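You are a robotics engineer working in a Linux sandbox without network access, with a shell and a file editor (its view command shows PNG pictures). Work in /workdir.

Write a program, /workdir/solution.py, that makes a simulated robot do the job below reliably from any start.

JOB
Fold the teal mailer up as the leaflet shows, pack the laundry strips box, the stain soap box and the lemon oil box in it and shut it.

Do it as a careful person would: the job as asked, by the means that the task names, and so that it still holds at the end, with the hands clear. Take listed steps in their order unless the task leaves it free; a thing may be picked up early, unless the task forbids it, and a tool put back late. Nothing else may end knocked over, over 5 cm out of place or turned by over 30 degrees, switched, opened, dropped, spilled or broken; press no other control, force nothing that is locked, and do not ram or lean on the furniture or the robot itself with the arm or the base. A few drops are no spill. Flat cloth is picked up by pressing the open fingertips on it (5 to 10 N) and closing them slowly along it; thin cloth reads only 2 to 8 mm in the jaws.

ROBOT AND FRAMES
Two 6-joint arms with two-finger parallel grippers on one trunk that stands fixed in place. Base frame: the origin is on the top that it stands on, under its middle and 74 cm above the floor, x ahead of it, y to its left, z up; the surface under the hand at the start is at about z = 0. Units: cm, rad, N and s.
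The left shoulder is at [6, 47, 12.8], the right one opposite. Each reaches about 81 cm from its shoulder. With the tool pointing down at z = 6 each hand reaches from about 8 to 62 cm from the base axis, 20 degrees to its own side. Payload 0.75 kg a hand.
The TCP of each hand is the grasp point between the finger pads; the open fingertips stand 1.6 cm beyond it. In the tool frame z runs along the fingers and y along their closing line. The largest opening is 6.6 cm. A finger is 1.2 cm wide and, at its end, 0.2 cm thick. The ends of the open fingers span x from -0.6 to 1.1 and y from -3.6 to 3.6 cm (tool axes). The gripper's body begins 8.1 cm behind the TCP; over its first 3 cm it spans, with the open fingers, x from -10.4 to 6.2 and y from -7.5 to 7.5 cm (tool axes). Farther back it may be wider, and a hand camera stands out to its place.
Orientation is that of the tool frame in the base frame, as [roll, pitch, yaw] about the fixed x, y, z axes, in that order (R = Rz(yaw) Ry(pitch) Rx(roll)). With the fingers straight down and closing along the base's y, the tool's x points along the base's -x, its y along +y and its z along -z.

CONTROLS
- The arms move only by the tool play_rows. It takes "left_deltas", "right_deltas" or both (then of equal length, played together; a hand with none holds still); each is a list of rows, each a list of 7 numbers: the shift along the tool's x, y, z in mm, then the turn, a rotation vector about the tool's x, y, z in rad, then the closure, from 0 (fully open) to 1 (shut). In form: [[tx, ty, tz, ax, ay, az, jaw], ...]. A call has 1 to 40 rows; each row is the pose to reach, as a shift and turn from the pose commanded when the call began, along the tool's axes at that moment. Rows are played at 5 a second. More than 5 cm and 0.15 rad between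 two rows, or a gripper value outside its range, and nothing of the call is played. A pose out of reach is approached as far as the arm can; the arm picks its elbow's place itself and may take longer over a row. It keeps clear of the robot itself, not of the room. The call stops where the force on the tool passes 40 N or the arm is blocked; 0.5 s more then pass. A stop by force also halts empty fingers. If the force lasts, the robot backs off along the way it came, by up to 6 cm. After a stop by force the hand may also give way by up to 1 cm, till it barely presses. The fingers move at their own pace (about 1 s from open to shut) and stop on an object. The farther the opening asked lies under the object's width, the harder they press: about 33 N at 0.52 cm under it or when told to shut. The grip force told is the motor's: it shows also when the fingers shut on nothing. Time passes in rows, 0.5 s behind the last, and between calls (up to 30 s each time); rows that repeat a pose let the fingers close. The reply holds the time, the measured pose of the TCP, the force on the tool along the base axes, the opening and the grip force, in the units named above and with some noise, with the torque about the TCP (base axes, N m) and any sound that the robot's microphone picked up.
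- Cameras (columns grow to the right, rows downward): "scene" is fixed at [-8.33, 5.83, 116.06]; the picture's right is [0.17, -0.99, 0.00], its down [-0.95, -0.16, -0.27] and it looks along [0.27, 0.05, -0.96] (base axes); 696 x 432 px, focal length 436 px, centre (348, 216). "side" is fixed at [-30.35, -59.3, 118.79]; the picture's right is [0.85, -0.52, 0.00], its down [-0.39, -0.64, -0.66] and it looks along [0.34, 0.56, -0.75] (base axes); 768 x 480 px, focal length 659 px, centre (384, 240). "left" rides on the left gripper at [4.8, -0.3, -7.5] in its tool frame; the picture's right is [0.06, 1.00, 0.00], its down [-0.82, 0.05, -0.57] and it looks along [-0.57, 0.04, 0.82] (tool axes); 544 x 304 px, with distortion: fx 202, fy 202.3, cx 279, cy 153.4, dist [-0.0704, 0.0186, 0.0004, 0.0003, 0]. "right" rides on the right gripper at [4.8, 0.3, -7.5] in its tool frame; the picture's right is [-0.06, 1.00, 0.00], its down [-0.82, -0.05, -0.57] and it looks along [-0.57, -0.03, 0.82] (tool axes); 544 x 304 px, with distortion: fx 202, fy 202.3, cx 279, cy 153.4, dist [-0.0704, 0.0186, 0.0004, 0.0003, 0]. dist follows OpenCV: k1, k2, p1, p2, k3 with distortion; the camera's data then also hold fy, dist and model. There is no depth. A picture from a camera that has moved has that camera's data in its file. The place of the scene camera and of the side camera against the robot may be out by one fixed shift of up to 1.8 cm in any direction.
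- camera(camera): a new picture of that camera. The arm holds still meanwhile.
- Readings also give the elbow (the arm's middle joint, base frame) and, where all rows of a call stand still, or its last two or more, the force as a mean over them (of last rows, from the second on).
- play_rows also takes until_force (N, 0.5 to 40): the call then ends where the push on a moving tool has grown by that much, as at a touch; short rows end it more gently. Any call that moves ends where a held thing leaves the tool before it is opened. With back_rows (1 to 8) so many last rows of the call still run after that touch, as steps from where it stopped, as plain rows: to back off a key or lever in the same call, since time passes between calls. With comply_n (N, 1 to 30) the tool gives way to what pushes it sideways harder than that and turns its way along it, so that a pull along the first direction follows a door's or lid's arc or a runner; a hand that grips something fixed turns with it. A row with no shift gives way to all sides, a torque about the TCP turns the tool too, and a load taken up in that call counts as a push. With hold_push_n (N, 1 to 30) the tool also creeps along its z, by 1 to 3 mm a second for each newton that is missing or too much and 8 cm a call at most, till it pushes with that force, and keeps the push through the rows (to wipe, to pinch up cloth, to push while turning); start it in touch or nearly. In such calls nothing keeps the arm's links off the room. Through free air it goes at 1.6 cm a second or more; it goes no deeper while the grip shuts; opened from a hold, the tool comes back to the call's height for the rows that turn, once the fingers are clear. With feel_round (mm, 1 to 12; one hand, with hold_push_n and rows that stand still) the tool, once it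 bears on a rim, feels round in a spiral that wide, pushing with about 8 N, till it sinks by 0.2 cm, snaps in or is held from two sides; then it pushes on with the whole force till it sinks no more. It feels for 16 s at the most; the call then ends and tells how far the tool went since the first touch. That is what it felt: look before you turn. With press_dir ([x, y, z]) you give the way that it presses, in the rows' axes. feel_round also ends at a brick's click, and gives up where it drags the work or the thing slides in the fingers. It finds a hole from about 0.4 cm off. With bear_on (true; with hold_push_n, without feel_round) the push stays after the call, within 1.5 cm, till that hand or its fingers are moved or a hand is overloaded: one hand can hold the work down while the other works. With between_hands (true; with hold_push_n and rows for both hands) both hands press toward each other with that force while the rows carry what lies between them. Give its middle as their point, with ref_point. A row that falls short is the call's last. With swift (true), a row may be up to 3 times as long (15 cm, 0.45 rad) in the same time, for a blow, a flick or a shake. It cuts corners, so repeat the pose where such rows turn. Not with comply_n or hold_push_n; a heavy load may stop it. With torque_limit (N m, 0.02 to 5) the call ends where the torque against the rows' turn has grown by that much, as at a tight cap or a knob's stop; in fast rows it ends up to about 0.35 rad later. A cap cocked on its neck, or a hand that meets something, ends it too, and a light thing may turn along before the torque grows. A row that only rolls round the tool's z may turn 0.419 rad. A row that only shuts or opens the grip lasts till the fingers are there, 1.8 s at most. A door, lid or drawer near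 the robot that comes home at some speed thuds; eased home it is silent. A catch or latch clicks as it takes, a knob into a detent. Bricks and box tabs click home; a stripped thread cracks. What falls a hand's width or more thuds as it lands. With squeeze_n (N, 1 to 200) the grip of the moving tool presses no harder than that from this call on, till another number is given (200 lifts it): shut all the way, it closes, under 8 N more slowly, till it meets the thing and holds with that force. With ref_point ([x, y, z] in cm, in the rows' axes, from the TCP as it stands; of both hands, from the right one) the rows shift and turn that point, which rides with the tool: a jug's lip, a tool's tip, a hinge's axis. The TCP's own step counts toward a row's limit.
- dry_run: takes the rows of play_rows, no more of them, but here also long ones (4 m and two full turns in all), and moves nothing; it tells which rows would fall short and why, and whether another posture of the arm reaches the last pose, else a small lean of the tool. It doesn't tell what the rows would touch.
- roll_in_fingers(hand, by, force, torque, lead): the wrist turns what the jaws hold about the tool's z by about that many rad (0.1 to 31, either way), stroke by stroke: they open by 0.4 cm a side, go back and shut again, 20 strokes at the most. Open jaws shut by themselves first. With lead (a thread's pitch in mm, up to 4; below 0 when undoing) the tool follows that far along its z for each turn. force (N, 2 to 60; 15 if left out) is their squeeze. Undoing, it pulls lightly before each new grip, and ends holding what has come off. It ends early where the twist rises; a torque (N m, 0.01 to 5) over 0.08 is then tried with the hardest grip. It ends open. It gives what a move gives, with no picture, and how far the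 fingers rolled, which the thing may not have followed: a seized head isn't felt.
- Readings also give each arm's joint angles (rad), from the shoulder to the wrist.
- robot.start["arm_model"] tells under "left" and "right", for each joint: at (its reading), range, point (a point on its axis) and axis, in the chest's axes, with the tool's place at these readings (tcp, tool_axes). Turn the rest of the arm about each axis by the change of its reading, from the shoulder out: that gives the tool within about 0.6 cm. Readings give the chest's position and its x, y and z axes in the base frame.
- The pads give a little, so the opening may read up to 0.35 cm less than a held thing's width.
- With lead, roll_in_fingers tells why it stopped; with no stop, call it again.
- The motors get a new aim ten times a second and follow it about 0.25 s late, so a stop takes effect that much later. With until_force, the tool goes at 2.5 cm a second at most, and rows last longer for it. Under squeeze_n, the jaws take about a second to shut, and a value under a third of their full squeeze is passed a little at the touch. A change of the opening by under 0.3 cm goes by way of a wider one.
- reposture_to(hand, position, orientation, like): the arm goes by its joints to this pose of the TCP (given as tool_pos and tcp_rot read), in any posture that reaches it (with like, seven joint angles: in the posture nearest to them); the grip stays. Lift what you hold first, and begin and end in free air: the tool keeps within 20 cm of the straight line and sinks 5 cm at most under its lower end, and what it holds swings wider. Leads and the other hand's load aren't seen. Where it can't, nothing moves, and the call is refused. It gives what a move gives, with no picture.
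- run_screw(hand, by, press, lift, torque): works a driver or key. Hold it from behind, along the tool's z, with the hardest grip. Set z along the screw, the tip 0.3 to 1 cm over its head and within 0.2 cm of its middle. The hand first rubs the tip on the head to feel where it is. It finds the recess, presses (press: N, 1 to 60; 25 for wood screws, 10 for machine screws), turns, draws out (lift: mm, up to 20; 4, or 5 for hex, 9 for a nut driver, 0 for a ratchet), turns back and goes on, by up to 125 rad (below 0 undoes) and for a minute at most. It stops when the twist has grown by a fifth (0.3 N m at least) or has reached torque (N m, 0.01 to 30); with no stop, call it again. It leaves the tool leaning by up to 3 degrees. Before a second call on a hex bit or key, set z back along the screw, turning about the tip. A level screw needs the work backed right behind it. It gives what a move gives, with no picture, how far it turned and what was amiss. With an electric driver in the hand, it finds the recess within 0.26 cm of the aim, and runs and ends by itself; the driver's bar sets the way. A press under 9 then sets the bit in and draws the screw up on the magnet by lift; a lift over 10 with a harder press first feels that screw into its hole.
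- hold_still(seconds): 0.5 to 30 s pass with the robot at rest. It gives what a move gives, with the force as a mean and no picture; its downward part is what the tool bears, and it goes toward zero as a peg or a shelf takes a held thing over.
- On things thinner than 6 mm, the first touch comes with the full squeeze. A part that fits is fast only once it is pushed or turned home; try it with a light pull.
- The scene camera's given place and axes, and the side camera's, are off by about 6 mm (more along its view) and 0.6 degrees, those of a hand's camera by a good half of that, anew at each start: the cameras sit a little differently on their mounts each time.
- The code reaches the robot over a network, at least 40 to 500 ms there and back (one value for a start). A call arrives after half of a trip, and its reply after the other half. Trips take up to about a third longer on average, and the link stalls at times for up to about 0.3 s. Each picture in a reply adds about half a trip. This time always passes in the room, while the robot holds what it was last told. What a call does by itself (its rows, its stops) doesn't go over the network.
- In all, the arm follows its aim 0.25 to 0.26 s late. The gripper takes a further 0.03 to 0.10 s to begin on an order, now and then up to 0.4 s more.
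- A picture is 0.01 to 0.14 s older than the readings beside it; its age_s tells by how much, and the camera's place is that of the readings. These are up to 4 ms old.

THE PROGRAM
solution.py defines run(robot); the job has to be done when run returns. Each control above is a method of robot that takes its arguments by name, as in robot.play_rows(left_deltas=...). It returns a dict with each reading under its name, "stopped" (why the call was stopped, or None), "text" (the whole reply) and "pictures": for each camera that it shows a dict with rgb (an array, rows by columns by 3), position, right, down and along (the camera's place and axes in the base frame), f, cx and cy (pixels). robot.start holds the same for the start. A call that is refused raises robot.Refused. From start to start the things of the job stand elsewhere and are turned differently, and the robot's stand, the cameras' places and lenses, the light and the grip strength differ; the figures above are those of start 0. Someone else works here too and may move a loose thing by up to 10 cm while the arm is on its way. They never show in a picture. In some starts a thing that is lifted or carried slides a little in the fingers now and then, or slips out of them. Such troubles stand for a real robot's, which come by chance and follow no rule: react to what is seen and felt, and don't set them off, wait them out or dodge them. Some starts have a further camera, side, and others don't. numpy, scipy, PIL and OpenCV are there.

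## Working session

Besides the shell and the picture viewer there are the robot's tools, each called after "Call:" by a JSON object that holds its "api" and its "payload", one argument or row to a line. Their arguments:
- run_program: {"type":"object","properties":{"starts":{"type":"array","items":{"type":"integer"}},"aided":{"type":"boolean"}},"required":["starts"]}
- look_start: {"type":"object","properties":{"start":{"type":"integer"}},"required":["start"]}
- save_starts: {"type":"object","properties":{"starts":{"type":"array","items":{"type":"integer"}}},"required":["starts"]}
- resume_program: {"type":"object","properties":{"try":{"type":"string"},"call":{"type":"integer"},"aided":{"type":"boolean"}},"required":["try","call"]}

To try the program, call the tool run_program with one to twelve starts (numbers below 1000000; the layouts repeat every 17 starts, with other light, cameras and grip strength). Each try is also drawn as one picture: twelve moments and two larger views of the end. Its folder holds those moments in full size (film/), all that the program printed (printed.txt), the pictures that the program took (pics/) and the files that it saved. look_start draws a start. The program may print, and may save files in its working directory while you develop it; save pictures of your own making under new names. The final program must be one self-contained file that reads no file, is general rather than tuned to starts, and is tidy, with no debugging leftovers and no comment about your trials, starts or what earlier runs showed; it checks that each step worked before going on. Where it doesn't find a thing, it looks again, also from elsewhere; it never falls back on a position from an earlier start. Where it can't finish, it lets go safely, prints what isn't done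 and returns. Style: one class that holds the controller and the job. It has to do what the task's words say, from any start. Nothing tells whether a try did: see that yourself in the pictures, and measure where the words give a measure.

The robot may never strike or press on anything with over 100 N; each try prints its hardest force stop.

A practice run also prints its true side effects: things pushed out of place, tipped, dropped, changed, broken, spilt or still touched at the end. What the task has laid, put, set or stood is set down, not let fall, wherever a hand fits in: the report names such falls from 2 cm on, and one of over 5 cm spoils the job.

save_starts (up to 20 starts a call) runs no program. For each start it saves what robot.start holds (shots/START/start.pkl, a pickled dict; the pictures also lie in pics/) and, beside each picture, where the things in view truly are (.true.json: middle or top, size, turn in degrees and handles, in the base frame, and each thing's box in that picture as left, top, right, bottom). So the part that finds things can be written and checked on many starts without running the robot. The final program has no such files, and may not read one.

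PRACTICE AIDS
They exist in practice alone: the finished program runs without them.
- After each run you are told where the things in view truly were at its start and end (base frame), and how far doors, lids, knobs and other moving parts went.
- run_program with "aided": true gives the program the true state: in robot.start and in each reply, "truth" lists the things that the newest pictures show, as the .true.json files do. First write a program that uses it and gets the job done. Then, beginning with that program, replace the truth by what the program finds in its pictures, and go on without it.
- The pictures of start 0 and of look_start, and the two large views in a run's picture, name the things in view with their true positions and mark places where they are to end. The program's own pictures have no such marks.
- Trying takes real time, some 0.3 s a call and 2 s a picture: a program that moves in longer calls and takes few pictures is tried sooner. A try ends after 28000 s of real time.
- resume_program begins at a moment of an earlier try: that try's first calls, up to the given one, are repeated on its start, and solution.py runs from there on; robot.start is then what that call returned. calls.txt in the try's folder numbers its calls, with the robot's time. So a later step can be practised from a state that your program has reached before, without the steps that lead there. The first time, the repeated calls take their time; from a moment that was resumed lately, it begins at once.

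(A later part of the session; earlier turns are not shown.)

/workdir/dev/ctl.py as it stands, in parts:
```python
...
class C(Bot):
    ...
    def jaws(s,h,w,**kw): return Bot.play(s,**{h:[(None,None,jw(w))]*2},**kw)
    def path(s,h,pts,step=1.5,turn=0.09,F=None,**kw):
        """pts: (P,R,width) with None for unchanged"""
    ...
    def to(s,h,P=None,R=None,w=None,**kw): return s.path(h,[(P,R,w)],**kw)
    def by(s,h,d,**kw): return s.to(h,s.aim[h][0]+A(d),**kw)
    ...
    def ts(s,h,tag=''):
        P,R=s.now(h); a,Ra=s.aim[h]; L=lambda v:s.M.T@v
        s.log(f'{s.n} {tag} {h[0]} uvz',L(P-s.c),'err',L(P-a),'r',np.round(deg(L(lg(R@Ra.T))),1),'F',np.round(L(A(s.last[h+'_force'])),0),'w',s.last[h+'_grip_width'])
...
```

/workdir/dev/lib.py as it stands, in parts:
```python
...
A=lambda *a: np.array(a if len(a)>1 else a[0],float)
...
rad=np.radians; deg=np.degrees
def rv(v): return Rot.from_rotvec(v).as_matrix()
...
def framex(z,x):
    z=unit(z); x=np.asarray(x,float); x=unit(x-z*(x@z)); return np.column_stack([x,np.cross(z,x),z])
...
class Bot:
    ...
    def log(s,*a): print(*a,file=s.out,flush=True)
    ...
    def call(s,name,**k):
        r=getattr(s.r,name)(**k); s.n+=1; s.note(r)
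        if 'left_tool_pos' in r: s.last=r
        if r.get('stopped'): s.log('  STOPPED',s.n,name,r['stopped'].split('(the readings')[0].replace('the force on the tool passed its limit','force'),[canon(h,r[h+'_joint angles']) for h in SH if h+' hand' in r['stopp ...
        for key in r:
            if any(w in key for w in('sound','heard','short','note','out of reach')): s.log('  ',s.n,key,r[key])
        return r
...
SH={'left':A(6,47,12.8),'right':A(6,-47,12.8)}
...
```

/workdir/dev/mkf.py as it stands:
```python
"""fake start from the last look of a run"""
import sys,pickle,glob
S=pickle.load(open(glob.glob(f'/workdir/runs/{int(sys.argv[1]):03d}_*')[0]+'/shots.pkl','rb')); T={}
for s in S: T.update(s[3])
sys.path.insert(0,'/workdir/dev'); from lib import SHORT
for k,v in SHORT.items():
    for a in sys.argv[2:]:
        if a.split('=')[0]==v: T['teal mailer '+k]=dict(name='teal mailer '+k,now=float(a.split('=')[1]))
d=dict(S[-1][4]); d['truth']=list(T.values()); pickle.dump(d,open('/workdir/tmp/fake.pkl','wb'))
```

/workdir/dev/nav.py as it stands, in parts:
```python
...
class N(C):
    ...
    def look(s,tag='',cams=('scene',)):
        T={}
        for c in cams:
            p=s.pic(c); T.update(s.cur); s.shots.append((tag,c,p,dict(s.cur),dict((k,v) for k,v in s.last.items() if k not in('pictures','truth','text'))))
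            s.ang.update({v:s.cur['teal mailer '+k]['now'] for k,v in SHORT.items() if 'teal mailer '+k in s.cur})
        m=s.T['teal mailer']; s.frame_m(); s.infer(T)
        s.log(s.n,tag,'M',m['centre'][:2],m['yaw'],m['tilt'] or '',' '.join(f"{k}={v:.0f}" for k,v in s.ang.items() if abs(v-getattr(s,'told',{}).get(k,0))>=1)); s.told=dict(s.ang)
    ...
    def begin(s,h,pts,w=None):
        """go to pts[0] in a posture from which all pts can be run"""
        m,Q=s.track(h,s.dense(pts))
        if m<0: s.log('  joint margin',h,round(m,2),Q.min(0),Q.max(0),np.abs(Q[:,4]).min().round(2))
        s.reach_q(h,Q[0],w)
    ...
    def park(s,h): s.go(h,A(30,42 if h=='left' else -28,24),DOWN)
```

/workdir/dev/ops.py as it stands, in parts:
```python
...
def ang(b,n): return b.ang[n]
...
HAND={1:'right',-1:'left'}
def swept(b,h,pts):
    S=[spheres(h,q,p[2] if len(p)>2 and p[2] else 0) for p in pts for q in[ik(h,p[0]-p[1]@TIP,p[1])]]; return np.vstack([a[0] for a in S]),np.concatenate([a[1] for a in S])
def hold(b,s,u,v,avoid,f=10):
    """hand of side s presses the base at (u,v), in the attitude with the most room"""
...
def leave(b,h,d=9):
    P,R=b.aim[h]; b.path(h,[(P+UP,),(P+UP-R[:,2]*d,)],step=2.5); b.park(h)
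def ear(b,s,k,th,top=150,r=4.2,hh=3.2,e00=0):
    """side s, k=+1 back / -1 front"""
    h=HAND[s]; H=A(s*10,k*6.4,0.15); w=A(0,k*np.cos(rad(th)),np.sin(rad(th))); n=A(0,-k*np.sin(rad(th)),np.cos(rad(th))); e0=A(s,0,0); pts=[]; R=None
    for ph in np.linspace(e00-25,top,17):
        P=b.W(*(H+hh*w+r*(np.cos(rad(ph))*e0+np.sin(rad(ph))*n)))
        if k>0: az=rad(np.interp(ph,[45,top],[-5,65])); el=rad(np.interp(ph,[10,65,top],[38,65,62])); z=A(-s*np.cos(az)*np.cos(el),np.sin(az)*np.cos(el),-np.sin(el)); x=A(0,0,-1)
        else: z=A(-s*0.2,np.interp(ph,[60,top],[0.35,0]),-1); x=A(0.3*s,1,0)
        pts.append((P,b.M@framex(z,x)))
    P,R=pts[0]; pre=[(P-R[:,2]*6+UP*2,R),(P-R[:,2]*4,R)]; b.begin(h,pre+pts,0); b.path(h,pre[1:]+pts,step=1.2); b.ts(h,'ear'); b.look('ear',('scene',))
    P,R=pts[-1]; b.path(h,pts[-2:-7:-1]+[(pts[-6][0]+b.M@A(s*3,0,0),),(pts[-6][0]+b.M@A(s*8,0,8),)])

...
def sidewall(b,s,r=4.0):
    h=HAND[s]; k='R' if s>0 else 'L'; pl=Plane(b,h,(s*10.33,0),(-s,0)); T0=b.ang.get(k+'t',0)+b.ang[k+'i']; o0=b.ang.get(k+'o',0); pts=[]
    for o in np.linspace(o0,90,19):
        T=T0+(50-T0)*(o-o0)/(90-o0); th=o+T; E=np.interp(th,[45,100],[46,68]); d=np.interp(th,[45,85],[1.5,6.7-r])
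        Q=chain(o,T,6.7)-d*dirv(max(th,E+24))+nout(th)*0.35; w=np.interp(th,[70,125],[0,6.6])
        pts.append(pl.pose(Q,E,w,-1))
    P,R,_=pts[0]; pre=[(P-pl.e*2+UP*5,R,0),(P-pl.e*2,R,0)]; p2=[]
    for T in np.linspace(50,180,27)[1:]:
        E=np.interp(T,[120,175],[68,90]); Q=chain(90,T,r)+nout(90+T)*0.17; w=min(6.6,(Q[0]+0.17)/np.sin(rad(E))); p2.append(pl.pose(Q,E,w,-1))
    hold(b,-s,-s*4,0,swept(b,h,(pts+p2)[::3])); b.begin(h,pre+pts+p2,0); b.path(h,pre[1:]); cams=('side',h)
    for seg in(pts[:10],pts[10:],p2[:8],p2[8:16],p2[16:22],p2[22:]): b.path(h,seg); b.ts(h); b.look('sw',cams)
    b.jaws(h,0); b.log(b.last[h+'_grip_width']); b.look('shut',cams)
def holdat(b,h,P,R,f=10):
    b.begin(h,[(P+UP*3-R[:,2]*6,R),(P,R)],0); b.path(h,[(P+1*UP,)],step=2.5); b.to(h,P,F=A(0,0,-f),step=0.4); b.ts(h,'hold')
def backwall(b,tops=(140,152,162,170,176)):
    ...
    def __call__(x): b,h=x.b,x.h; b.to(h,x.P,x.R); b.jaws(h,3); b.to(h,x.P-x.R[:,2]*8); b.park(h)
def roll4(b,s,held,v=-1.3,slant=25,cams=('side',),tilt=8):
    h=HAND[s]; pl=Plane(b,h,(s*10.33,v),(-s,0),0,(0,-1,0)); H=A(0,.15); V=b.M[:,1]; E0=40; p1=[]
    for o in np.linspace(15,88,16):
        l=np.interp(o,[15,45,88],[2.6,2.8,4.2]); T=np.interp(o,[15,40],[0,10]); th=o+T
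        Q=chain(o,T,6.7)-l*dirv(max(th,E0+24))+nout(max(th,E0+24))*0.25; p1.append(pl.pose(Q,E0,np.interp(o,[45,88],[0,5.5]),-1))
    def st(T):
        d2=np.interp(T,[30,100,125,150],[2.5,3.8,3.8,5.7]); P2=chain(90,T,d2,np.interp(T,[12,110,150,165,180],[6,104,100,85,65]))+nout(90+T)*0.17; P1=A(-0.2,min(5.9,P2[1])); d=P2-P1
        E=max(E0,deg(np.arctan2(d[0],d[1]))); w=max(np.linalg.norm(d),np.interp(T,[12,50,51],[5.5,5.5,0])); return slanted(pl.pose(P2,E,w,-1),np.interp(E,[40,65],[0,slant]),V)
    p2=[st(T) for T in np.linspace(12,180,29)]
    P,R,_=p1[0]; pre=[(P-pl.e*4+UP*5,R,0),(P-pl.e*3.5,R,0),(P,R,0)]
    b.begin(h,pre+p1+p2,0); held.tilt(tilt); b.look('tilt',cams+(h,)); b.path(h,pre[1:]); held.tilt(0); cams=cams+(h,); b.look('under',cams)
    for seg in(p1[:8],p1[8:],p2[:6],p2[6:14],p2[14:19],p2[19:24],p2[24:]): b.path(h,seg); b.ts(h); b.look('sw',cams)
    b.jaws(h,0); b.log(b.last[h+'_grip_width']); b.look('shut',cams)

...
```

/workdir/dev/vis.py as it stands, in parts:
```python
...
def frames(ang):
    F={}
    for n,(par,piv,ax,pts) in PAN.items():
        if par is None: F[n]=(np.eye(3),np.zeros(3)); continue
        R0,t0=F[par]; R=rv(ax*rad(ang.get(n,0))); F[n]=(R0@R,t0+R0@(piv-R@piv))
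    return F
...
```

```bash
cd /workdir; python dev/view.py -n 5 -w 300 -s 55 -k side
```

```text
/workdir/runs/042_start2
2 start M [31.8, 12.1] -90.0  Li=99 Lt=80 Lo=90 B=90 eRF=84 eLF=90 eRB=90 eLB=90 F=88
   3 heard click, click
8 free M [31.8, 12.1] -90.0  eRF=69
16 moved M [32.0, 17.1] -89.0  eRB=81
17 holdwall l uvz [-10.1   -1.66   3.69] err [-0.22 -0.18 -0.11] r [-0.2  0.1 -0.4] F [ 0.  1. -0.] w 0.83
22 tilt M [31.9, 17.3] -88.0 8 Ro=23
26 under M [32.0, 17.3] -88.0  Rt=5 Ro=9 Ri=5
27  r uvz [18.36 -1.34  8.7 ] err [ 0.27  0.28 -0.16] r [ 0.2 -0.4 -0.5] F [ 5. -4. -0.] w 0.59
29 sw M [32.2, 17.2] -87.0 2 Rt=39 Ro=23 Li=98 Lt=83 B=87 eRF=71 F=84 Lid=4 Ri=14
30  r uvz [12.66 -1.62  8.2 ] err [ 0.42  0.31 -0.11] r [ 0.4 -0.2 -0.5] F [ 6. -4.  1.] w 5.57
32 sw M [32.2, 17.3] -88.0  Rt=95 Ro=26 Li=99 Lt=81 B=89 Lid=-1 Ri=8
33  r uvz [10.31 -1.08  8.4 ] err [0.14 0.6  0.59] r [ 0.2  0.3 -0.7] F [ 9. -4.  8.] w 5.53
35 sw M [32.3, 17.4] -87.0  Rt=113 Ro=33 eRF=93 eRB=86 Lid=1
36  r uvz [ 8.74 -1.08  7.81] err [0.22 0.82 1.12] r [ 0.7  0.5 -0. ] F [10. -4.  8.] w 4.75
38 sw M [32.5, 17.7] -87.0  Ro=36 eRF=106 eRB=110
39  r uvz [ 9.23 -1.29  6.92] err [0.3  0.84 1.58] r [ 1.3  0.8 -0.1] F [-0.  1.  7.] w 4.33
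41 sw M [32.5, 17.7] -87.0  Rt=114 Ro=33 eRF=101 eRB=102
42  r uvz [ 8.94 -1.27  6.95] err [-0.18  0.86  4.68] r [3.2 1.6 1.1] F [ 8. -6. 39.] w 4.15
44 sw M [32.6, 17.8] -87.0  Rt=119 Ro=35 eRF=113 eRB=120 Ri=1
45  r uvz [ 9.91 -1.14  6.97] err [-0.75  1.15  5.15] r [3.5 3.9 0.8] F [-2. -0. 25.] w 1.77
47 sw M [32.8, 18.0] -86.0  Rt=121 Ro=31 eRB=117
0.01
50 shut M [32.4, 17.6] -87.0  Rt=136 Ro=12 eRF=100 eRB=93 F=90 Lid=-0 Ri=8
53 open M [32.3, 17.4] -88.0  Rt=140 Ro=6 eRF=130 eRB=88 Ri=7
61 end M [31.9, 17.0] -89.0  Li=98
```

View /workdir/tmp/v.png

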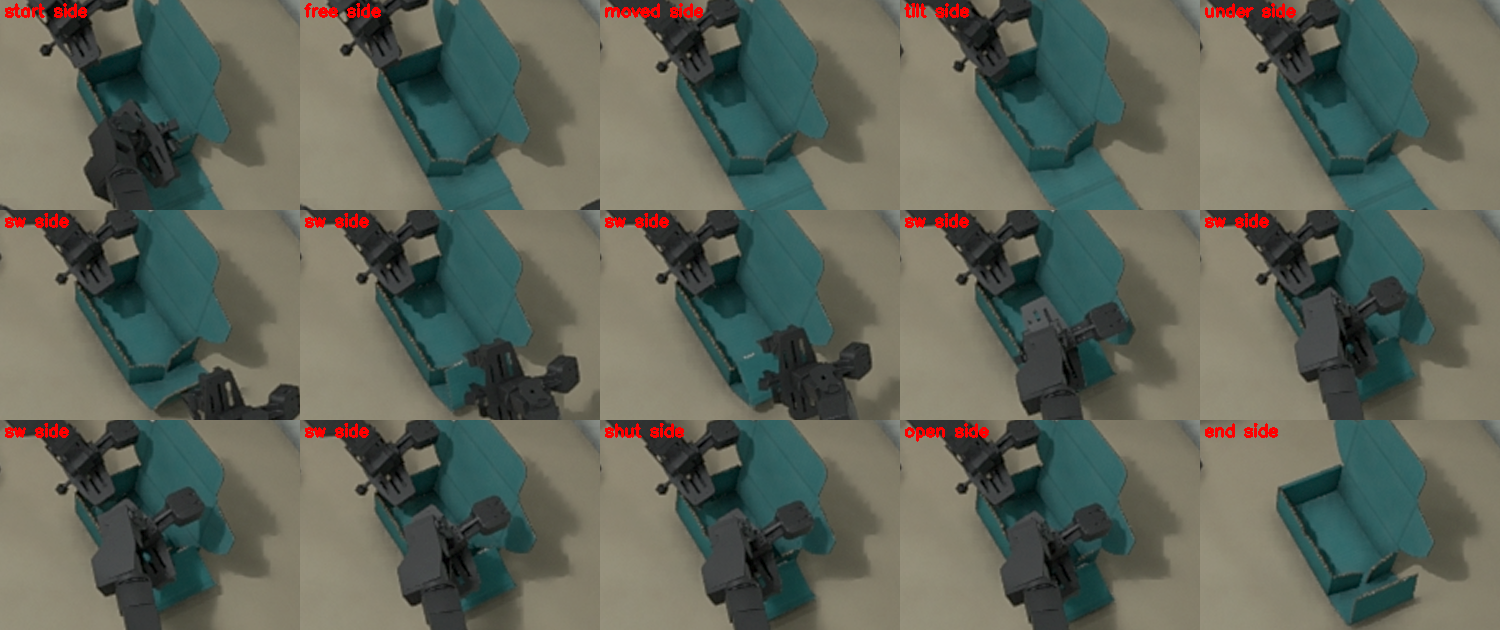

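```bash
cd /workdir; python - <<'E'
s=open('dev/ops.py').read()
s=s.replace("cams=('side',),tilt=8):","cams=('side',),tilt=12,o0=24):")
s=s.replace("""    for o in np.linspace(15,88,16):
        l=np.interp(o,[15,45,88]""","""    for o in np.linspace(o0,88,16):
        l=np.interp(o,[15,45,88]""")
s=s.replace("""    b.jaws(h,0); b.log(b.last[h+'_grip_width']); b.look('shut',cams)

def holdwall""","""    b.jaws(h,0,squeeze_n=8); b.log(b.last[h+'_grip_width']); b.look('shut',cams); b.by(h,-UP*0.6,F=A(0,0,-12),step=0.2); b.ts(h); b.look('drag',cams); b.jaws(h,3,squeeze_n=200); b.by(h,UP*0.6)

def holdwall""")
open('dev/ops.py','w').write(s)
E
grep -c "drag" dev/ops.py
cat > dev/exp.py <<'E'
from ops import *
def go(b):
    b.look('start',('side','scene')); b.ang.update(eRF=84,eRB=90,Ro=0,Rt=0,Lo=90,Lt=80,Li=100,B=90,F=88,eLF=90,eLB=90)
    b.call('hold_still',seconds=0.5); h='right'; b.jaws(h,3); b.look('open',('side',h)); b.by(h,-b.aim[h][1][:,2]*8); b.look('out',('side',h)); b.park(h); b.look('free',('side','scene'))
    held=holdwall(b,-1,(32,17,-88))
    ear(b,1,-1,89,top=172,e00=65); ear(b,1,1,90,top=172,e00=80); b.park(h); b.look('ears',('side','scene'))
    roll4(b,1,held)
    b.look('open',('side',h)); b.by(h,-b.aim[h][1][:,2]*9); b.park(h); held(); b.look('end',('side','scene'))
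E
python dev/mkf.py 42 Ro=0 Rt=0 Ri=0 eRF=80; python dev/fake.py
```

```text
1
  tight transit right -0.0
 calls 81
15 left Lo (-0.9, 3); 15 left Lt (-1.4, 3); 15 left Li (-1.4, 3); 15 left eLF (-0.8, 2); 16 left Lo (-0.9, 3); 16 left Lt (-1.4, 3); 16 left Li (-1.4, 3); 16 left eLF (-0.8, 2); 17 left Lo (-0.5, 3); 17 left Lt (-1.1, 3); 17 left Li (-1.1, 3); 17 left eLF (-0.5, 2); 20 left Lo (-0.9, 3); 20 left Lt (-1.5, 3); 20 left Li (-1.5, 3); 20 left eLF (-0.8, 3); 23 right eRF (-0.9, 2); 23 right F (-0.8, 2); 28 right wR (-1.3, 11); 28 right Tk (-2.9, 5); 28 right Lid (-2.4, 5); 28 right eRB (-0.9, 2); 30 right Lid (-0.8, 5); 30 right Tk (-2.9, 5); 30 right wR (-1.0, 11); 36 left Lo (-1.5, 2); 36 left Lt (-1.4, 3); 36 left Li (-1.5, 2); 36 left eLF (-1.6, 2); 40 left Lo (-1.4, 2); 40 left Lt (-1.4, 3); 40 left Li (-1.6, 2); 40 left eLF (-1.5, 2); 58 right eRF (-0.6, 3); 61 right eRF (-0.9, 2); 64 right eRF (-0.9, 2); 67 right eRF (-2.4, 4); 67 right F (-0.4, 22); 70 right F (-0.4, 22); 70 right eRF (-2.3, 4); 71 right eRF (-2.1, 3); 76 left Lo (-0.3, 3); 76 left Lt (-0.8, 3); 76 left Li (-0.8, 3); 76 left eLF (-0.3, 2); 77 left Lo (-0.3, 3); 77 left Lt (-0.8, 3); 77 left Li (-0.8, 3); 77 left eLF (-0.3, 2)
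```

```bash
cd /workdir; sed -i 's/np.interp(ph,\[10,65,top\],\[38,65,62\])/np.interp(ph,[10,65,top],[38,60,52])/' dev/ops.py
```

```text
(no output)
```

Call:
{"api": "resume_program", "payload": {
  "try": "040_start2",
  "call": 294,
  "aided": true
}}

```text
start 2: the program ran to its end; ended at 462 s after 81 calls; force stops 0; side effects: none; picture: runs/043_start2/film.png
truly, at the start (base frame, cm): teal mailer middle [10.8, 20.3, 0.2], turned -111.0 degrees; laundry strips box middle [27.7, -22.1, 1.7], turned -76.0 degrees; teal mailer inside top [11.2, 20.2, 0.3], turned -111.0 degrees; stain soap box middle [18.9, -24.3, 1.8], turned -76.0 degrees; lemon oil box middle [10.7, -26.4, 1.8], turned -76.0 degrees; teal mailer tuck flap middle [38.0, 9.8, 0.2], turned to -0.0 degrees (shut 90.0, open 0.0); teal mailer lid middle [29.2, 13.2, 0.2], turned to -0.0 degrees (shut 90.0, open 0.0); teal mailer right lid wing middle [25.0, 2.1, 0.2], turned to 0.0 degrees (shut 90.0, open 0.0); teal mailer left lid wing middle [33.6, 24.2, 0.2], turned to 0.0 degrees (shut 90.0, open 0.0); teal mailer back wall middle [20.1, 16.7, 0.2], turned to -0.0 degrees (shut 90.0, open 0.0); small black board middle [19.2, -24.3, 0.5], turned -76.0 degrees; teal mailer right back ear middle [15.3, 4.8, 0.2], turned to 0.0 degrees (shut 90.0, open 0.0); teal mailer left back ear middle [24.6, 28.8, 0.2], turned to 0.0 degrees (shut 90.0, open 0.0); teal mailer right outer wall middle [5.8, 7.4, 0.2], turned to 0.0 degrees (shut 90.0, open 0.0); teal mailer left outer wall middle [15.9, 33.3, 0.2], turned to 0.0 degrees (shut 90.0, open 0.0); teal mailer right wall top middle [4.4, 3.8, 0.2], turned to 0.0 degrees (shut 90.0, open 0.0)
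truly, at the end (base frame, cm): teal mailer middle [32.2, 17.0, 0.2], turned -88.0 degrees; laundry strips box middle [27.7, -22.2, 1.7], turned -76.0 degrees; teal mailer inside top [32.6, 17.0, 0.3], turned -88.0 degrees; stain soap box middle [18.9, -24.4, 1.8], turned -76.0 degrees; lemon oil box middle [10.7, -26.5, 1.8], turned -76.0 degrees; teal mailer left lid wing middle [38.3, 29.1, 13.6], turned to 0.2 degrees (shut 90.0, open 0.0); teal mailer left wall top middle [31.9, 27.0, 7.3], turned to 80.7 degrees (shut 90.0, open 0.0); teal mailer left outer wall middle [31.9, 27.3, 3.7], turned to 89.7 degrees (shut 90.0, open 0.0); teal mailer tuck flap middle [38.8, 17.2, 22.9], turned to 0.0 degrees (shut 90.0, open 0.0); teal mailer left front ear middle [28.0, 26.9, 3.8], turned to 89.5 degrees (shut 90.0, open 0.0); teal mailer left inner wall middle [31.9, 26.6, 3.9], turned to 98.6 degrees (shut 90.0, open 0.0); small black board middle [19.2, -24.3, 0.5], turned -76.0 degrees; teal mailer lid middle [38.7, 17.2, 13.5], turned to -1.0 degrees (shut 90.0, open 0.0); orange t-shirt middle [33.6, 62.3, 3.1]; teal mailer front wall middle [25.5, 16.8, 3.7], turned to 84.7 degrees (shut 90.0, open 0.0); teal mailer back wall middle [38.6, 17.2, 3.7], turned to 90.1 degrees (shut 90.0, open 0.0)
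truly, parts that move: teal mailer tuck flap turns from 90 (shut) to 0 (open) degrees: -0 at the start, -0 to -0 on the way, 0 at the end; teal mailer lid turns from 90 (shut) to 0 (open) degrees: -0 at the start, -1.1 to -0 on the way, -1 at the end; teal mailer right lid wing turns from 90 (shut) to 0 (open) degrees: 0 at the start, 0 to 0.6 on the way, 0.5 at the end; teal mailer left lid wing turns from 90 (shut) to 0 (open) degrees: 0 at the start, 0 to 0.2 on the way, 0.2 at the end; teal mailer back wall turns from 90 (shut) to 0 (open) degrees: -0 at the start, -0 to 90.3 on the way, 90.1 at the end; teal mailer right back ear turns from 90 (shut) to 0 (open) degrees: 0 at the start, 0 to 160.7 on the way, 89.6 at the end; teal mailer left back ear turns from 90 (shut) to 0 (open) degrees: 0 at the start, 0 to 89.9 on the way, 89.6 at the end; teal mailer right outer wall turns from 90 (shut) to 0 (open) degrees: 0 at the start, 0 to 90.4 on the way, 89.6 at the end
```

```bash
cd /workdir; python dev/view.py -n 6 -w 250 -s 50 -k side
```

```text
/workdir/runs/043_start2
2 start M [31.8, 12.1] -90.0  Li=99 Lt=80 Lo=90 B=90 eRF=84 eLF=90 eRB=90 eLB=90 F=88
   3 heard click, click
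6 open M [31.8, 12.1] -90.0  eRF=70 eRB=81 F=89
9 out M [31.8, 12.1] -90.0  
12 free M [31.8, 12.1] -90.0  
20 moved M [31.9, 17.1] -89.0  
21 holdwall l uvz [-10.14  -1.44   3.73] err [-0.27 -0.06 -0.07] r [ 0.2  0.2 -0.3] F [2. 2. 1.] w 0.82
24 ear r uvz [ 6.11 -4.96  3.4 ] err [0.27 0.91 0.04] r [ 0.2 -0.1 -0.4] F [ 9. -3. -1.] w 0.0
25 ear M [31.4, 17.3] -91.0  eRF=166 F=88
29 ear r uvz [5.52 5.39 3.31] err [-0.33 -0.43 -0.04] r [ 0.1 -0.   0.5] F [ 7. -2.  1.] w 0.0
30 ear M [31.9, 17.4] -88.0  eRF=90 eRB=161
34 ears M [31.9, 17.4] -88.0  eRF=72 eRB=86
38 tilt M [32.0, 17.5] -88.0 12 
42 under M [32.2, 17.3] -88.0 1 Rt=9 Ro=15 Ri=8
43  r uvz [17.12 -1.35  9.14] err [ 0.19  0.25 -0.  ] r [ 0.2 -0.1 -0.2] F [ 4. -2.  0.] w 1.1
45 sw M [32.2, 17.2] -88.0  Rt=8 Ro=51 eRF=82 eRB=87 F=84 Ri=7
46  r uvz [12.16 -1.33  8.46] err [0.16 0.26 0.15] r [ 0.1 -0.2 -0.6] F [ 5. -3.  2.] w 5.5
48 sw M [32.2, 17.2] -88.0  Rt=6 Ro=87 B=88 eRF=89 eRB=89 Lid=2 Ri=5
49  r uvz [10.02 -1.33  7.89] err [0.22 0.26 0.08] r [ 0.3 -0.3 -0.4] F [ 7. -4.  1.] w 5.47
51 sw M [32.3, 17.2] -88.0  Rt=26 Ro=90 eRF=90 Lid=0 Ri=12
52  r uvz [ 8.24 -1.24  7.04] err [0.16 0.46 0.35] r [-0.   0.3 -0.5] F [ 6. -2.  2.] w 4.68
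54 sw M [32.3, 17.3] -87.0  Rt=79 Ri=10
55  r uvz [ 8.24 -1.49  6.4 ] err [-0.03  0.35  1.07] r [ 0.5  1.  -0.2] F [ 5. -1. -1.] w 4.31
57 sw M [32.3, 17.3] -88.0  Rt=90 Ri=19
58  r uvz [ 8.53 -1.23  3.07] err [0.04 0.46 0.8 ] r [0.7 0.5 0. ] F [0. 1. 5.] w 3.71
60 sw M [32.3, 17.3] -88.0  Rt=94 Ri=54
61  r uvz [ 9.71 -1.31  2.85] err [-0.22  0.38  1.03] r [ 0.8  1.5 -0.8] F [-6.  2.  4.] w 1.33
63 sw M [32.3, 17.3] -88.0  Rt=70 Ri=110
0.91
66 shut M [32.3, 17.3] -88.0  
   67 heard click, click
67  r uvz [ 9.99 -1.28  1.42] err [0.06 0.42 0.19] r [ 0.7 -0.1  0.2] F [-2.  1. 16.] w 0.94
69 drag M [32.3, 17.2] -88.0  Rt=84 Lid=0 Ri=96
73 open M [32.4, 17.4] -88.0  Lid=-1
81 end M [32.2, 17.0] -88.0  Li=99
```

View /workdir/tmp/v.png

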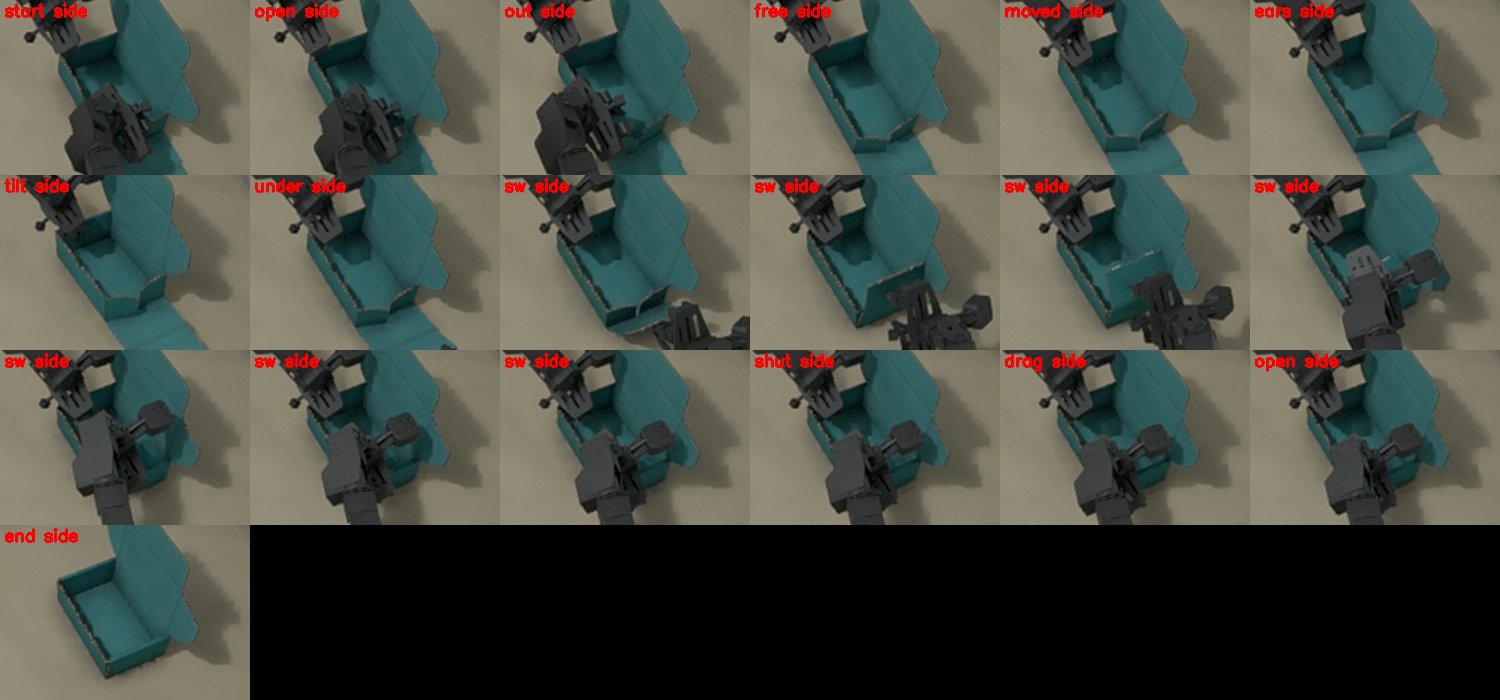

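```bash
cd /workdir; cat >> dev/ops.py <<'E'
class Lid:
    """poses in the flat-blank coordinates of the lid at a given lid angle"""
    def __init__(x,b): x.b=b
    def pose(x,L,P,z,xx,w=None):
        b=x.b; R,t=vis.frames({'B':b.ang['B'],'Lid':L})['Lid']; return b.c+b.M@(R@A(P)+t),b.M@R@framex(z,xx),w
    def side(x,s,L,u,w=None,d=7.7,lift=0,pitch=20):
        return x.pose(L,(s*u,13.5+d,.15+lift),(-s*np.cos(rad(pitch)),-np.sin(rad(pitch)),0),(0,-1,0),w)
    def flap(x,L,H,f,ph,r,g,w,lean,pitch,xx):
        f=A(f); n=A(0,0,-1); ph,g=rad(ph),rad(g); t=-f*np.cos(ph)-n*np.sin(ph); m=n*np.cos(ph)-f*np.sin(ph); B=A(*H,.15)+r*t+0.17*m
        y=n*np.cos(g)+f*np.sin(g); z=f*np.cos(g)-n*np.sin(g); w=max(w,(0.17-n@(B-A(*H,.15)))/np.cos(g)); z=z*np.cos(rad(pitch))+A(lean)*np.sin(rad(pitch))
        return x.pose(L,B+y*w/2,z,xx,w)
    def wing(x,s,L,ph,d=7.7,r=4.0):
        return x.flap(L,(s*9.2,13.5+d),(-s,0,0),ph,r,np.interp(ph,[0,70],[30,0]),np.interp(ph,[-20,20,90,110],[0,0,5,0]),(0,-1,0),20,(0,-1,0))
    def tuck(x,L,ph,xx,r=4.0,u=0,g=None,pitch=0):
        return x.flap(L,(u,25.97),(0,-1,0),ph,r,np.interp(ph,[0,90,130],[30,20,10]) if g is None else g,np.interp(ph,[-20,20,70,90],[0,0,5,0]),xx,pitch,xx)
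def holdlid(b,s,L):
    h=HAND[s]; l=Lid(b); L0=b.ang['Lid']; P,R,_=l.side(s,L0,7.2); seq=[l.side(s,a,7.2) for a in np.linspace(L0,L,6)]
    b.begin(h,[(P-R[:,2]*11,R)]+seq,3.5); b.to(h,P); b.jaws(h,0); b.path(h,seq); b.ts(h,'holdlid')
def wing(b,s,L,cams=('side',)):
    h=HAND[s]; l=Lid(b); pts=[l.wing(s,L,ph) for ph in np.linspace(-20,180,26)]; P,R,_=pts[0]
    b.begin(h,[(P-R[:,2]*5,R)]+pts,0)
    for seg in(pts[:14],pts[14:]): b.path(h,seg); b.ts(h); b.look('wing',cams+(h,))
    b.jaws(h,0); b.log(b.last[h+'_grip_width']); b.look('shut',cams)
def tuck(b,h,L,top,xx,cams=('side',)):
    l=Lid(b); pts=[l.tuck(L,ph,xx) for ph in np.linspace(-20,top,20)]; P,R,_=pts[0]
    b.begin(h,[(P-R[:,2]*5,R)]+pts,0)
    for seg in(pts[:13],pts[13:]): b.path(h,seg); b.ts(h); b.look('tuck',cams+(h,))
    b.jaws(h,6.6); b.by(h,-b.aim[h][1][:,2]*6); b.look('free',cams)
E
cat > dev/exp.py <<'E'
from ops import *
def go(b):
    b.look('start',('side','scene')); b.ang.update(eRF=90,eRB=90,Ro=90,Rt=84,Ri=96,Lo=90,Lt=80,Li=100,B=90,F=88,eLF=90,eLB=90,Lid=0)
    holdlid(b,1,20); b.look('held',('side','right')); tuck(b,'left',20,135,(1,0,0))
    b.path('right',[Lid(b).side(1,a,7.2) for a in(10,0)]); b.ang['Lid']=0
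    wing(b,-1,0); h='right'; b.jaws(h,3); b.by(h,-b.aim[h][1][:,2]*10); wing(b,1,0)
    for h in SH:
        b.jaws(h,6.6); b.by(h,-b.aim[h][1][:,2]*8); b.look('free',('side',h))
    b.look('end',('side','scene'))
E
python dev/mkf.py 43; python dev/fake.py
```

```text
  tight transit left -0.3
 calls 57
5 right wR (-1.5, 3); 5 right Lid (-0.2, 2); 6 right Lid (-0.2, 2); 6 right wR (-1.5, 3); 7 right Lid (-0.2, 2); 7 right wR (-1.5, 3); 22 right wR (-2.1, 3); 22 right Lid (-0.2, 2); 27 left wL (-1.5, 2); 30 left wL (-2.8, 4); 30 left Lid (-2.0, 3); 33 left Lid (-2.0, 3); 33 left wL (-2.8, 4); 35 right wR (-1.5, 3); 36 right wR (-0.3, 2); 40 right wR (-0.9, 3); 43 right wR (-2.2, 3); 43 right Lid (-1.5, 2); 46 right Lid (-1.0, 3); 46 right wR (-1.9, 4); 48 left Lid (-2.0, 3); 48 left wL (-2.8, 4); 49 left Lid (-1.3, 2); 49 left wL (-2.5, 4); 52 right Lid (-1.0, 3); 52 right wR (-1.9, 4); 53 right Lid (-0.6, 2); 53 right wR (-0.8, 2)
```

Call:
{"api": "resume_program", "payload": {
  "try": "043_start2",
  "call": 375,
  "aided": true
}}

```text
start 2: the program ran to its end; ended at 507 s after 34 calls; force stops 0; side effects: none; picture: runs/044_start2/film.png
truly, at the start (base frame, cm): teal mailer middle [10.8, 20.3, 0.2], turned -111.0 degrees; laundry strips box middle [27.7, -22.1, 1.7], turned -76.0 degrees; teal mailer inside top [11.2, 20.2, 0.3], turned -111.0 degrees; stain soap box middle [18.9, -24.3, 1.8], turned -76.0 degrees; lemon oil box middle [10.7, -26.4, 1.8], turned -76.0 degrees; teal mailer tuck flap middle [38.0, 9.8, 0.2], turned to -0.0 degrees (shut 90.0, open 0.0); teal mailer lid middle [29.2, 13.2, 0.2], turned to -0.0 degrees (shut 90.0, open 0.0); teal mailer right lid wing middle [25.0, 2.1, 0.2], turned to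 0.0 degrees (shut 90.0, open 0.0); teal mailer left lid wing middle [33.6, 24.2, 0.2], turned to 0.0 degrees (shut 90.0, open 0.0); teal mailer back wall middle [20.1, 16.7, 0.2], turned to -0.0 degrees (shut 90.0, open 0.0); small black board middle [19.2, -24.3, 0.5], turned -76.0 degrees; teal mailer right back ear middle [15.3, 4.8, 0.2], turned to 0.0 degrees (shut 90.0, open 0.0); teal mailer left back ear middle [24.6, 28.8, 0.2], turned to 0.0 degrees (shut 90.0, open 0.0); teal mailer right outer wall middle [5.8, 7.4, 0.2], turned to 0.0 degrees (shut 90.0, open 0.0); teal mailer left outer wall middle [15.9, 33.3, 0.2], turned to 0.0 degrees (shut 90.0, open 0.0); teal mailer right wall top middle [4.4, 3.8, 0.2], turned to 0.0 degrees (shut 90.0, open 0.0)
truly, at the end (base frame, cm): teal mailer middle [31.1, 15.8, 0.2], turned -75.0 degrees; laundry strips box middle [27.7, -22.2, 1.7], turned -76.0 degrees; teal mailer inside top [31.5, 15.9, 0.3], turned -75.0 degrees; stain soap box middle [18.9, -24.4, 1.8], turned -76.0 degrees; lemon oil box middle [10.7, -26.5, 1.8], turned -76.0 degrees; teal mailer left lid wing middle [32.2, 28.4, 13.3], turned to 9.7 degrees (shut 90.0, open 0.0); teal mailer right lid wing middle [38.8, 5.6, 13.4], turned to 1.5 degrees (shut 90.0, open 0.0); teal mailer lid middle [35.7, 17.1, 13.3], turned to 12.3 degrees (shut 90.0, open 0.0); teal mailer left wall top middle [28.4, 25.5, 7.3], turned to 80.8 degrees (shut 90.0, open 0.0); teal mailer tuck flap middle [33.4, 16.4, 22.4], turned to 4.9 degrees (shut 90.0, open 0.0); teal mailer left back ear middle [31.8, 26.4, 3.5], turned to 89.6 degrees (shut 90.0, open 0.0); teal mailer left inner wall middle [28.5, 25.1, 3.9], turned to 98.5 degrees (shut 90.0, open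 0.0); teal mailer left outer wall middle [28.3, 25.8, 3.7], turned to 89.7 degrees (shut 90.0, open 0.0); teal mailer right wall top middle [33.7, 6.1, 7.3], turned to 82.1 degrees (shut 90.0, open 0.0); teal mailer back wall middle [37.2, 17.5, 3.7], turned to 91.0 degrees (shut 90.0, open 0.0); teal mailer left front ear middle [24.7, 24.4, 3.8], turned to 89.5 degrees (shut 90.0, open 0.0)
truly, parts that move: teal mailer tuck flap turns from 90 (shut) to 0 (open) degrees: -0 at the start, -0 to 19.8 on the way, 4.9 at the end; teal mailer lid turns from 90 (shut) to 0 (open) degrees: -0 at the start, -1.1 to 29.8 on the way, 12.3 at the end; teal mailer right lid wing turns from 90 (shut) to 0 (open) degrees: 0 at the start, 0 to 4.5 on the way, 1.5 at the end; teal mailer left lid wing turns from 90 (shut) to 0 (open) degrees: 0 at the start, 0 to 26 on the way, 9.7 at the end; teal mailer back wall turns from 90 (shut) to 0 (open) degrees: -0 at the start, -0 to 91.1 on the way, 91 at the end; teal mailer right back ear turns from 90 (shut) to 0 (open) degrees: 0 at the start, 0 to 160.7 on the way, 89.6 at the end; teal mailer left back ear turns from 90 (shut) to 0 (open) degrees: 0 at the start, 0 to 89.9 on the way, 89.6 at the end; teal mailer right outer wall turns from 90 (shut) to 0 (open) degrees: 0 at the start, 0 to 90.4 on the way, 89.7 at the end
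```

```bash
cd /workdir; python dev/view.py -n 5 -w 300 -s 60 -k side -c "[34,17,12]"
```

```text
/workdir/runs/044_start2
2 start M [32.3, 17.1] -88.0  Li=99 Lt=81 Lo=90 F=85 eLF=90 eLB=90 B=90
7 holdlid r uvz [ 7.24  3.89 14.92] err [0.04 0.12 0.43] r [-1.   0.4 -0.3] F [-4.  3.  0.] w 0.19
9 held M [32.4, 17.0] -89.0 1 Li=100 Lid=16 eRF=90 eRB=90 Ro=90 Rt=82 Ri=97
12  l uvz [-0.58  1.16 19.75] err [-0.58  0.97  1.25] r [ 2.  -1.3  1.8] F [ 2.  7. 12.] w 4.32
14 tuck M [31.0, 17.2] -85.0 1 Li=98 Lid=25 Tk=7
15  l uvz [ 0.06  3.95 16.8 ] err [-0.38  0.83  1.14] r [ 1.3 -1.5  1.3] F [-0.  4.  9.] w 3.11
17 tuck M [30.6, 17.3] -84.0  Tk=10
20 free M [29.9, 17.7] -84.0 1 Lid=21
  tight transit left -1.4
25  l uvz [-10.47   5.22  14.97] err [-0.68  0.78  0.05] r [ 0.3 -0.   1.6] F [-6. -0.  1.] w 4.54
27 wing M [27.9, 16.3] -75.0 7 Lid=6 Tk=5 wL=19 B=85 wR=3
28  l uvz [-6.37 11.1  14.84] err [-1.35  1.95 -0.1 ] r [0.  0.4 3.8] F [-14.   2.   3.] w 0.23
30 wing M [31.0, 14.4] -78.0 14 Lid=13 wL=26 B=78 wR=4
0.02
32 shut M [31.1, 14.5] -78.0 14 
Traceback (most recent call last):
  File "solution.py", line 6, in run
    try: exp.go(b)
         ~~~~~~^^^
  File "/workdir/dev/exp.py", line 6, in go
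    wing(b,-1,0); h='right'; b.jaws(h,3); b.by(h,-b.aim[h][1][:,2]*10); wing(b,1,0)
                                                                        ~~~~^^^^^^^
  File "/workdir/dev/ops.py", line 220, in wing
    b.begin(h,[(P-R[:,2]*5,R)]+pts,0)
    ~~~~~~~^^^^^^^^^^^^^^^^^^^^^^^^^^
  File "/workdir/dev/nav.py", line 82, in begin
    m,Q=s.track(h,s.dense(pts))
        ~~~~~~~^^^^^^^^^^^^^^^^
  File "/workdir/dev/nav.py", line 50, in track
    if Q[-1] is None: raise ValueError(f'{h} cannot reach {poses[len(Q)-1][0]}')
                      ^^^^^^^^^^^^^^^^^^^^^^^^^^^^^^^^^^^^^^^^^^^^^^^^^^^^^^^^^^
ValueError: right cannot reach [48.04  0.75 15.45]
```

View /workdir/tmp/v.png

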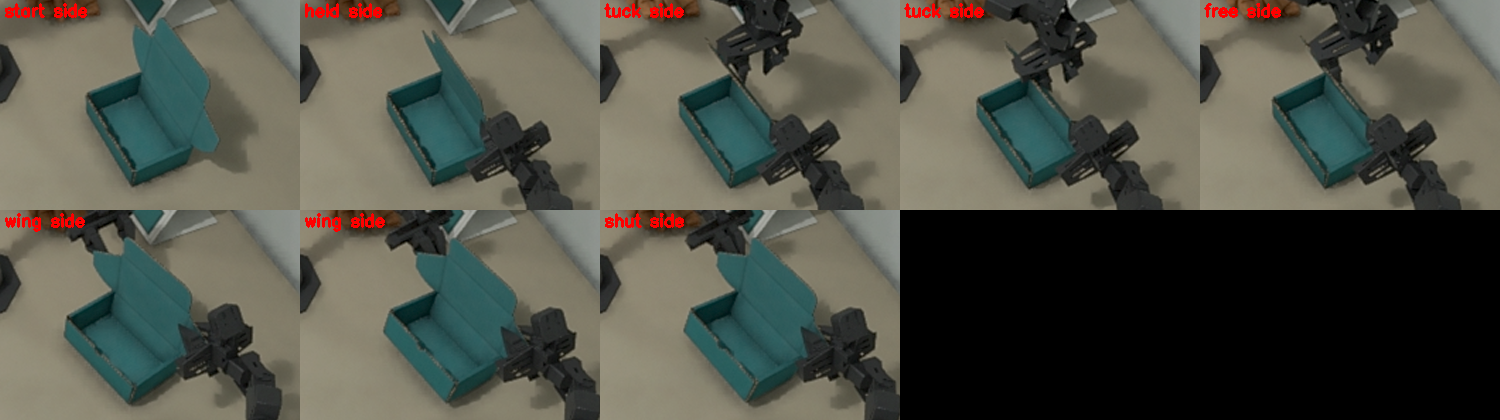

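```bash
cd /workdir; cat >> dev/ops.py <<'E'
def twist(b,s,top=135,pitch=40,r=3.3,u=5.8,f=4,cams=('side',)):
    h=HAND[s]; l=Lid(b); L=b.ang['Lid']; p=rad(pitch)
    def at(ph):
        T=rv(A(rad(ph),0,0)); return l.pose(L,A(s*u,25.97,.15)+T@A(0,r,0),T@A(-s*np.cos(p),-np.sin(p),0),T@A(0,1,0))
    pts=[at(x) for x in np.linspace(0,top,19)]; P,R,_=pts[0]
    b.begin(h,[(P-R[:,2]*7,R)]+pts,3.5); b.to(h,P); b.jaws(h,0)
    for seg in(pts[:7],pts[7:13],pts[13:]): b.path(h,seg,F=A(0,0,-f)); b.ts(h); b.look('twist',cams+(h,))
    b.path(h,[at(x) for x in np.linspace(top,75,8)]); b.jaws(h,3); b.by(h,-b.aim[h][1][:,2]*7); b.look('free',cams+(h,))
def wing2(b,s,cams=('side',),d=6):
    h=HAND[s]; l=Lid(b); L=b.ang['Lid']; pts=[l.wing(s,L,ph,d) for ph in np.linspace(-20,180,26)]; P,R,_=pts[0]
    hold(b,-s,-s*2,-1.5,swept(b,h,pts[::3]),f=17); b.begin(h,[(P-R[:,2]*5,R)]+pts,0)
    for seg in(pts[:8],pts[8:14],pts[14:20],pts[20:]): b.path(h,seg); b.ts(h); b.look('wing',cams+(h,))
    b.jaws(h,0); b.log(b.last[h+'_grip_width']); b.look('shut',cams); b.jaws(h,6.6); b.by(h,-b.aim[h][1][:,2]*8); b.look('free',cams+(h,)); b.park(h); leave(b,HAND[-s])
E
cat > dev/exp.py <<'E'
from ops import *
def go(b):
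    b.look('start',('side','scene')); b.ang.update(eRF=90,eRB=90,Ro=90,Rt=84,Ri=96,Lo=90,Lt=80,Li=100,B=90,F=88,eLF=90,eLB=90,Lid=0)
    twist(b,-1); b.park('left'); b.look('at',('side','scene')); wing2(b,-1); b.look('at',('side','scene'))
    holdwall(b,-1,(28,12,-80))(); b.look('at',('side','scene')); wing2(b,1)
    b.look('end',('side','scene'))
E
python dev/fake.py
```

```text
  joint margin left -0.01 [-0.5  -0.45  1.77 -2.77  0.46 -1.59] [-0.07  0.44  2.76 -0.88  1.96  2.16] 0.46
  hold 0.3 (24, 30, 80)
  hold 1.4 (0, 0, 340)
  tight transit left -0.3
  tight transit left -0.3
 calls 99
5 left Tk (-1.5, 2); 6 left Tk (-1.5, 2); 7 left Tk (-1.5, 2); 24 right q [ 1.2   0.72  0.89 -0.03  1.11  2.94]; 25 right q [ 1.2   0.72  0.89 -0.03  1.11  2.94]; 26 right q [ 1.19  0.96  0.7  -0.02  1.05  2.93]; 27 right q [ 1.19  1.01  0.76 -0.02  1.04  2.93]; 27 right base (-1.3, 2); 27 right F (-1.1, 18); 27 right Rt (-0.8, 8); 27 right Ri (-0.8, 8); 27 right table -2.0; 27 right Ro (-0.3, 8); 27 right eRF (-0.3, 8); 31 left wL (-1.6, 2); 34 left wL (-1.2, 3); 37 left wL (-1.5, 4); 37 left Lid (-0.2, 2); 40 left Lid (-2.0, 3); 40 left wL (-2.9, 4); 43 left Lid (-2.0, 3); 43 left wL (-2.9, 4); 45 left Lid (-2.0, 3); 45 left wL (-2.9, 4); 46 left Lid (-1.4, 2); 46 left wL (-2.7, 4); 51 right q [ 1.2   0.68  0.91 -0.03  1.12  2.94]; 57 left Lo (-0.9, 3); 57 left Lt (-1.4, 3); 57 left Li (-1.4, 3); 57 left eLF (-1.0, 3); 58 left Lo (-0.9, 3); 58 left Lt (-1.4, 3); 58 left Li (-1.4, 3); 58 left eLF (-1.0, 3); 59 left Lt (-0.2, 3); 59 left Li (-0.2, 3); 59 left F (-1.4, 2); 73 left table -0.1; 75 right wR (-1.1, 2); 78 right wR (-1.4, 3); 81 right wR (-2.3, 4); 81 right Lid (-0.7, 2); 84 right Lid (-1.6, 2); 84 right wR (-2.9, 4); 87 right Lid (-0.9, 3); 87 right wR (-2.0, 4); 89 right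 Lid (-0.9, 3); 89 right wR (-2.0, 4); 90 right Lid (-0.5, 2); 90 right wR (-1.6, 3)
```

```bash
cd /workdir; cat > dev/exp.py <<'E'
from ops import *
def go(b):
    b.look('start',('side','scene')); b.ang.update(eRF=90,eRB=90,Ro=90,Rt=84,Ri=96,Lo=90,Lt=80,Li=100,B=90,F=88,eLF=90,eLB=90,Lid=0)
    holdwall(b,-1,(29,6,-88))(); b.look('at',('side','scene'))
    twist(b,-1); b.park('left'); b.look('at',('side','scene')); wing2(b,-1); b.look('at',('side','scene'))
    wing2(b,1)
    b.look('end',('side','scene'))
E
python - <<'E'
import pickle
d=pickle.load(open('/workdir/tmp/fake.pkl','rb'))
for t in d['truth']:
    if t['name']=='teal mailer': t['centre']=[29,6,.2]
pickle.dump(d,open('/workdir/tmp/fake.pkl','wb'))
E
python dev/fake.py | tr ';' '\n' | grep -v "wL\|wR\|Lid\| L[oti] \|eLF" | tr '\n' ';'
```

```text
  joint margin left -0.15 [-1.02 -0.29  1.77 -2.96 -1.82 -1.9 ] [-0.42  0.46  2.57  0.13  1.19  0.91] 0.07;  hold 1.3 (0, 0, 20);  tight transit right -0.6;  tight transit right -0.6;  hold 1.4 (0, 0, 340);  tight transit left -0.5;  tight transit left -0.5; calls 100; 19 left Tk (-1.6, 2); 20 left Tk (-1.6, 2); 21 left Tk (-1.6, 2); 21 left q [-0.86 -0.3   2.26 -0.96  0.12 -1.2 ]; 24 left q [-0.95 -0.28  2.39 -0.09 -0.23 -1.91]; 42 right table -0.7; 74 left table -0.4;
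```

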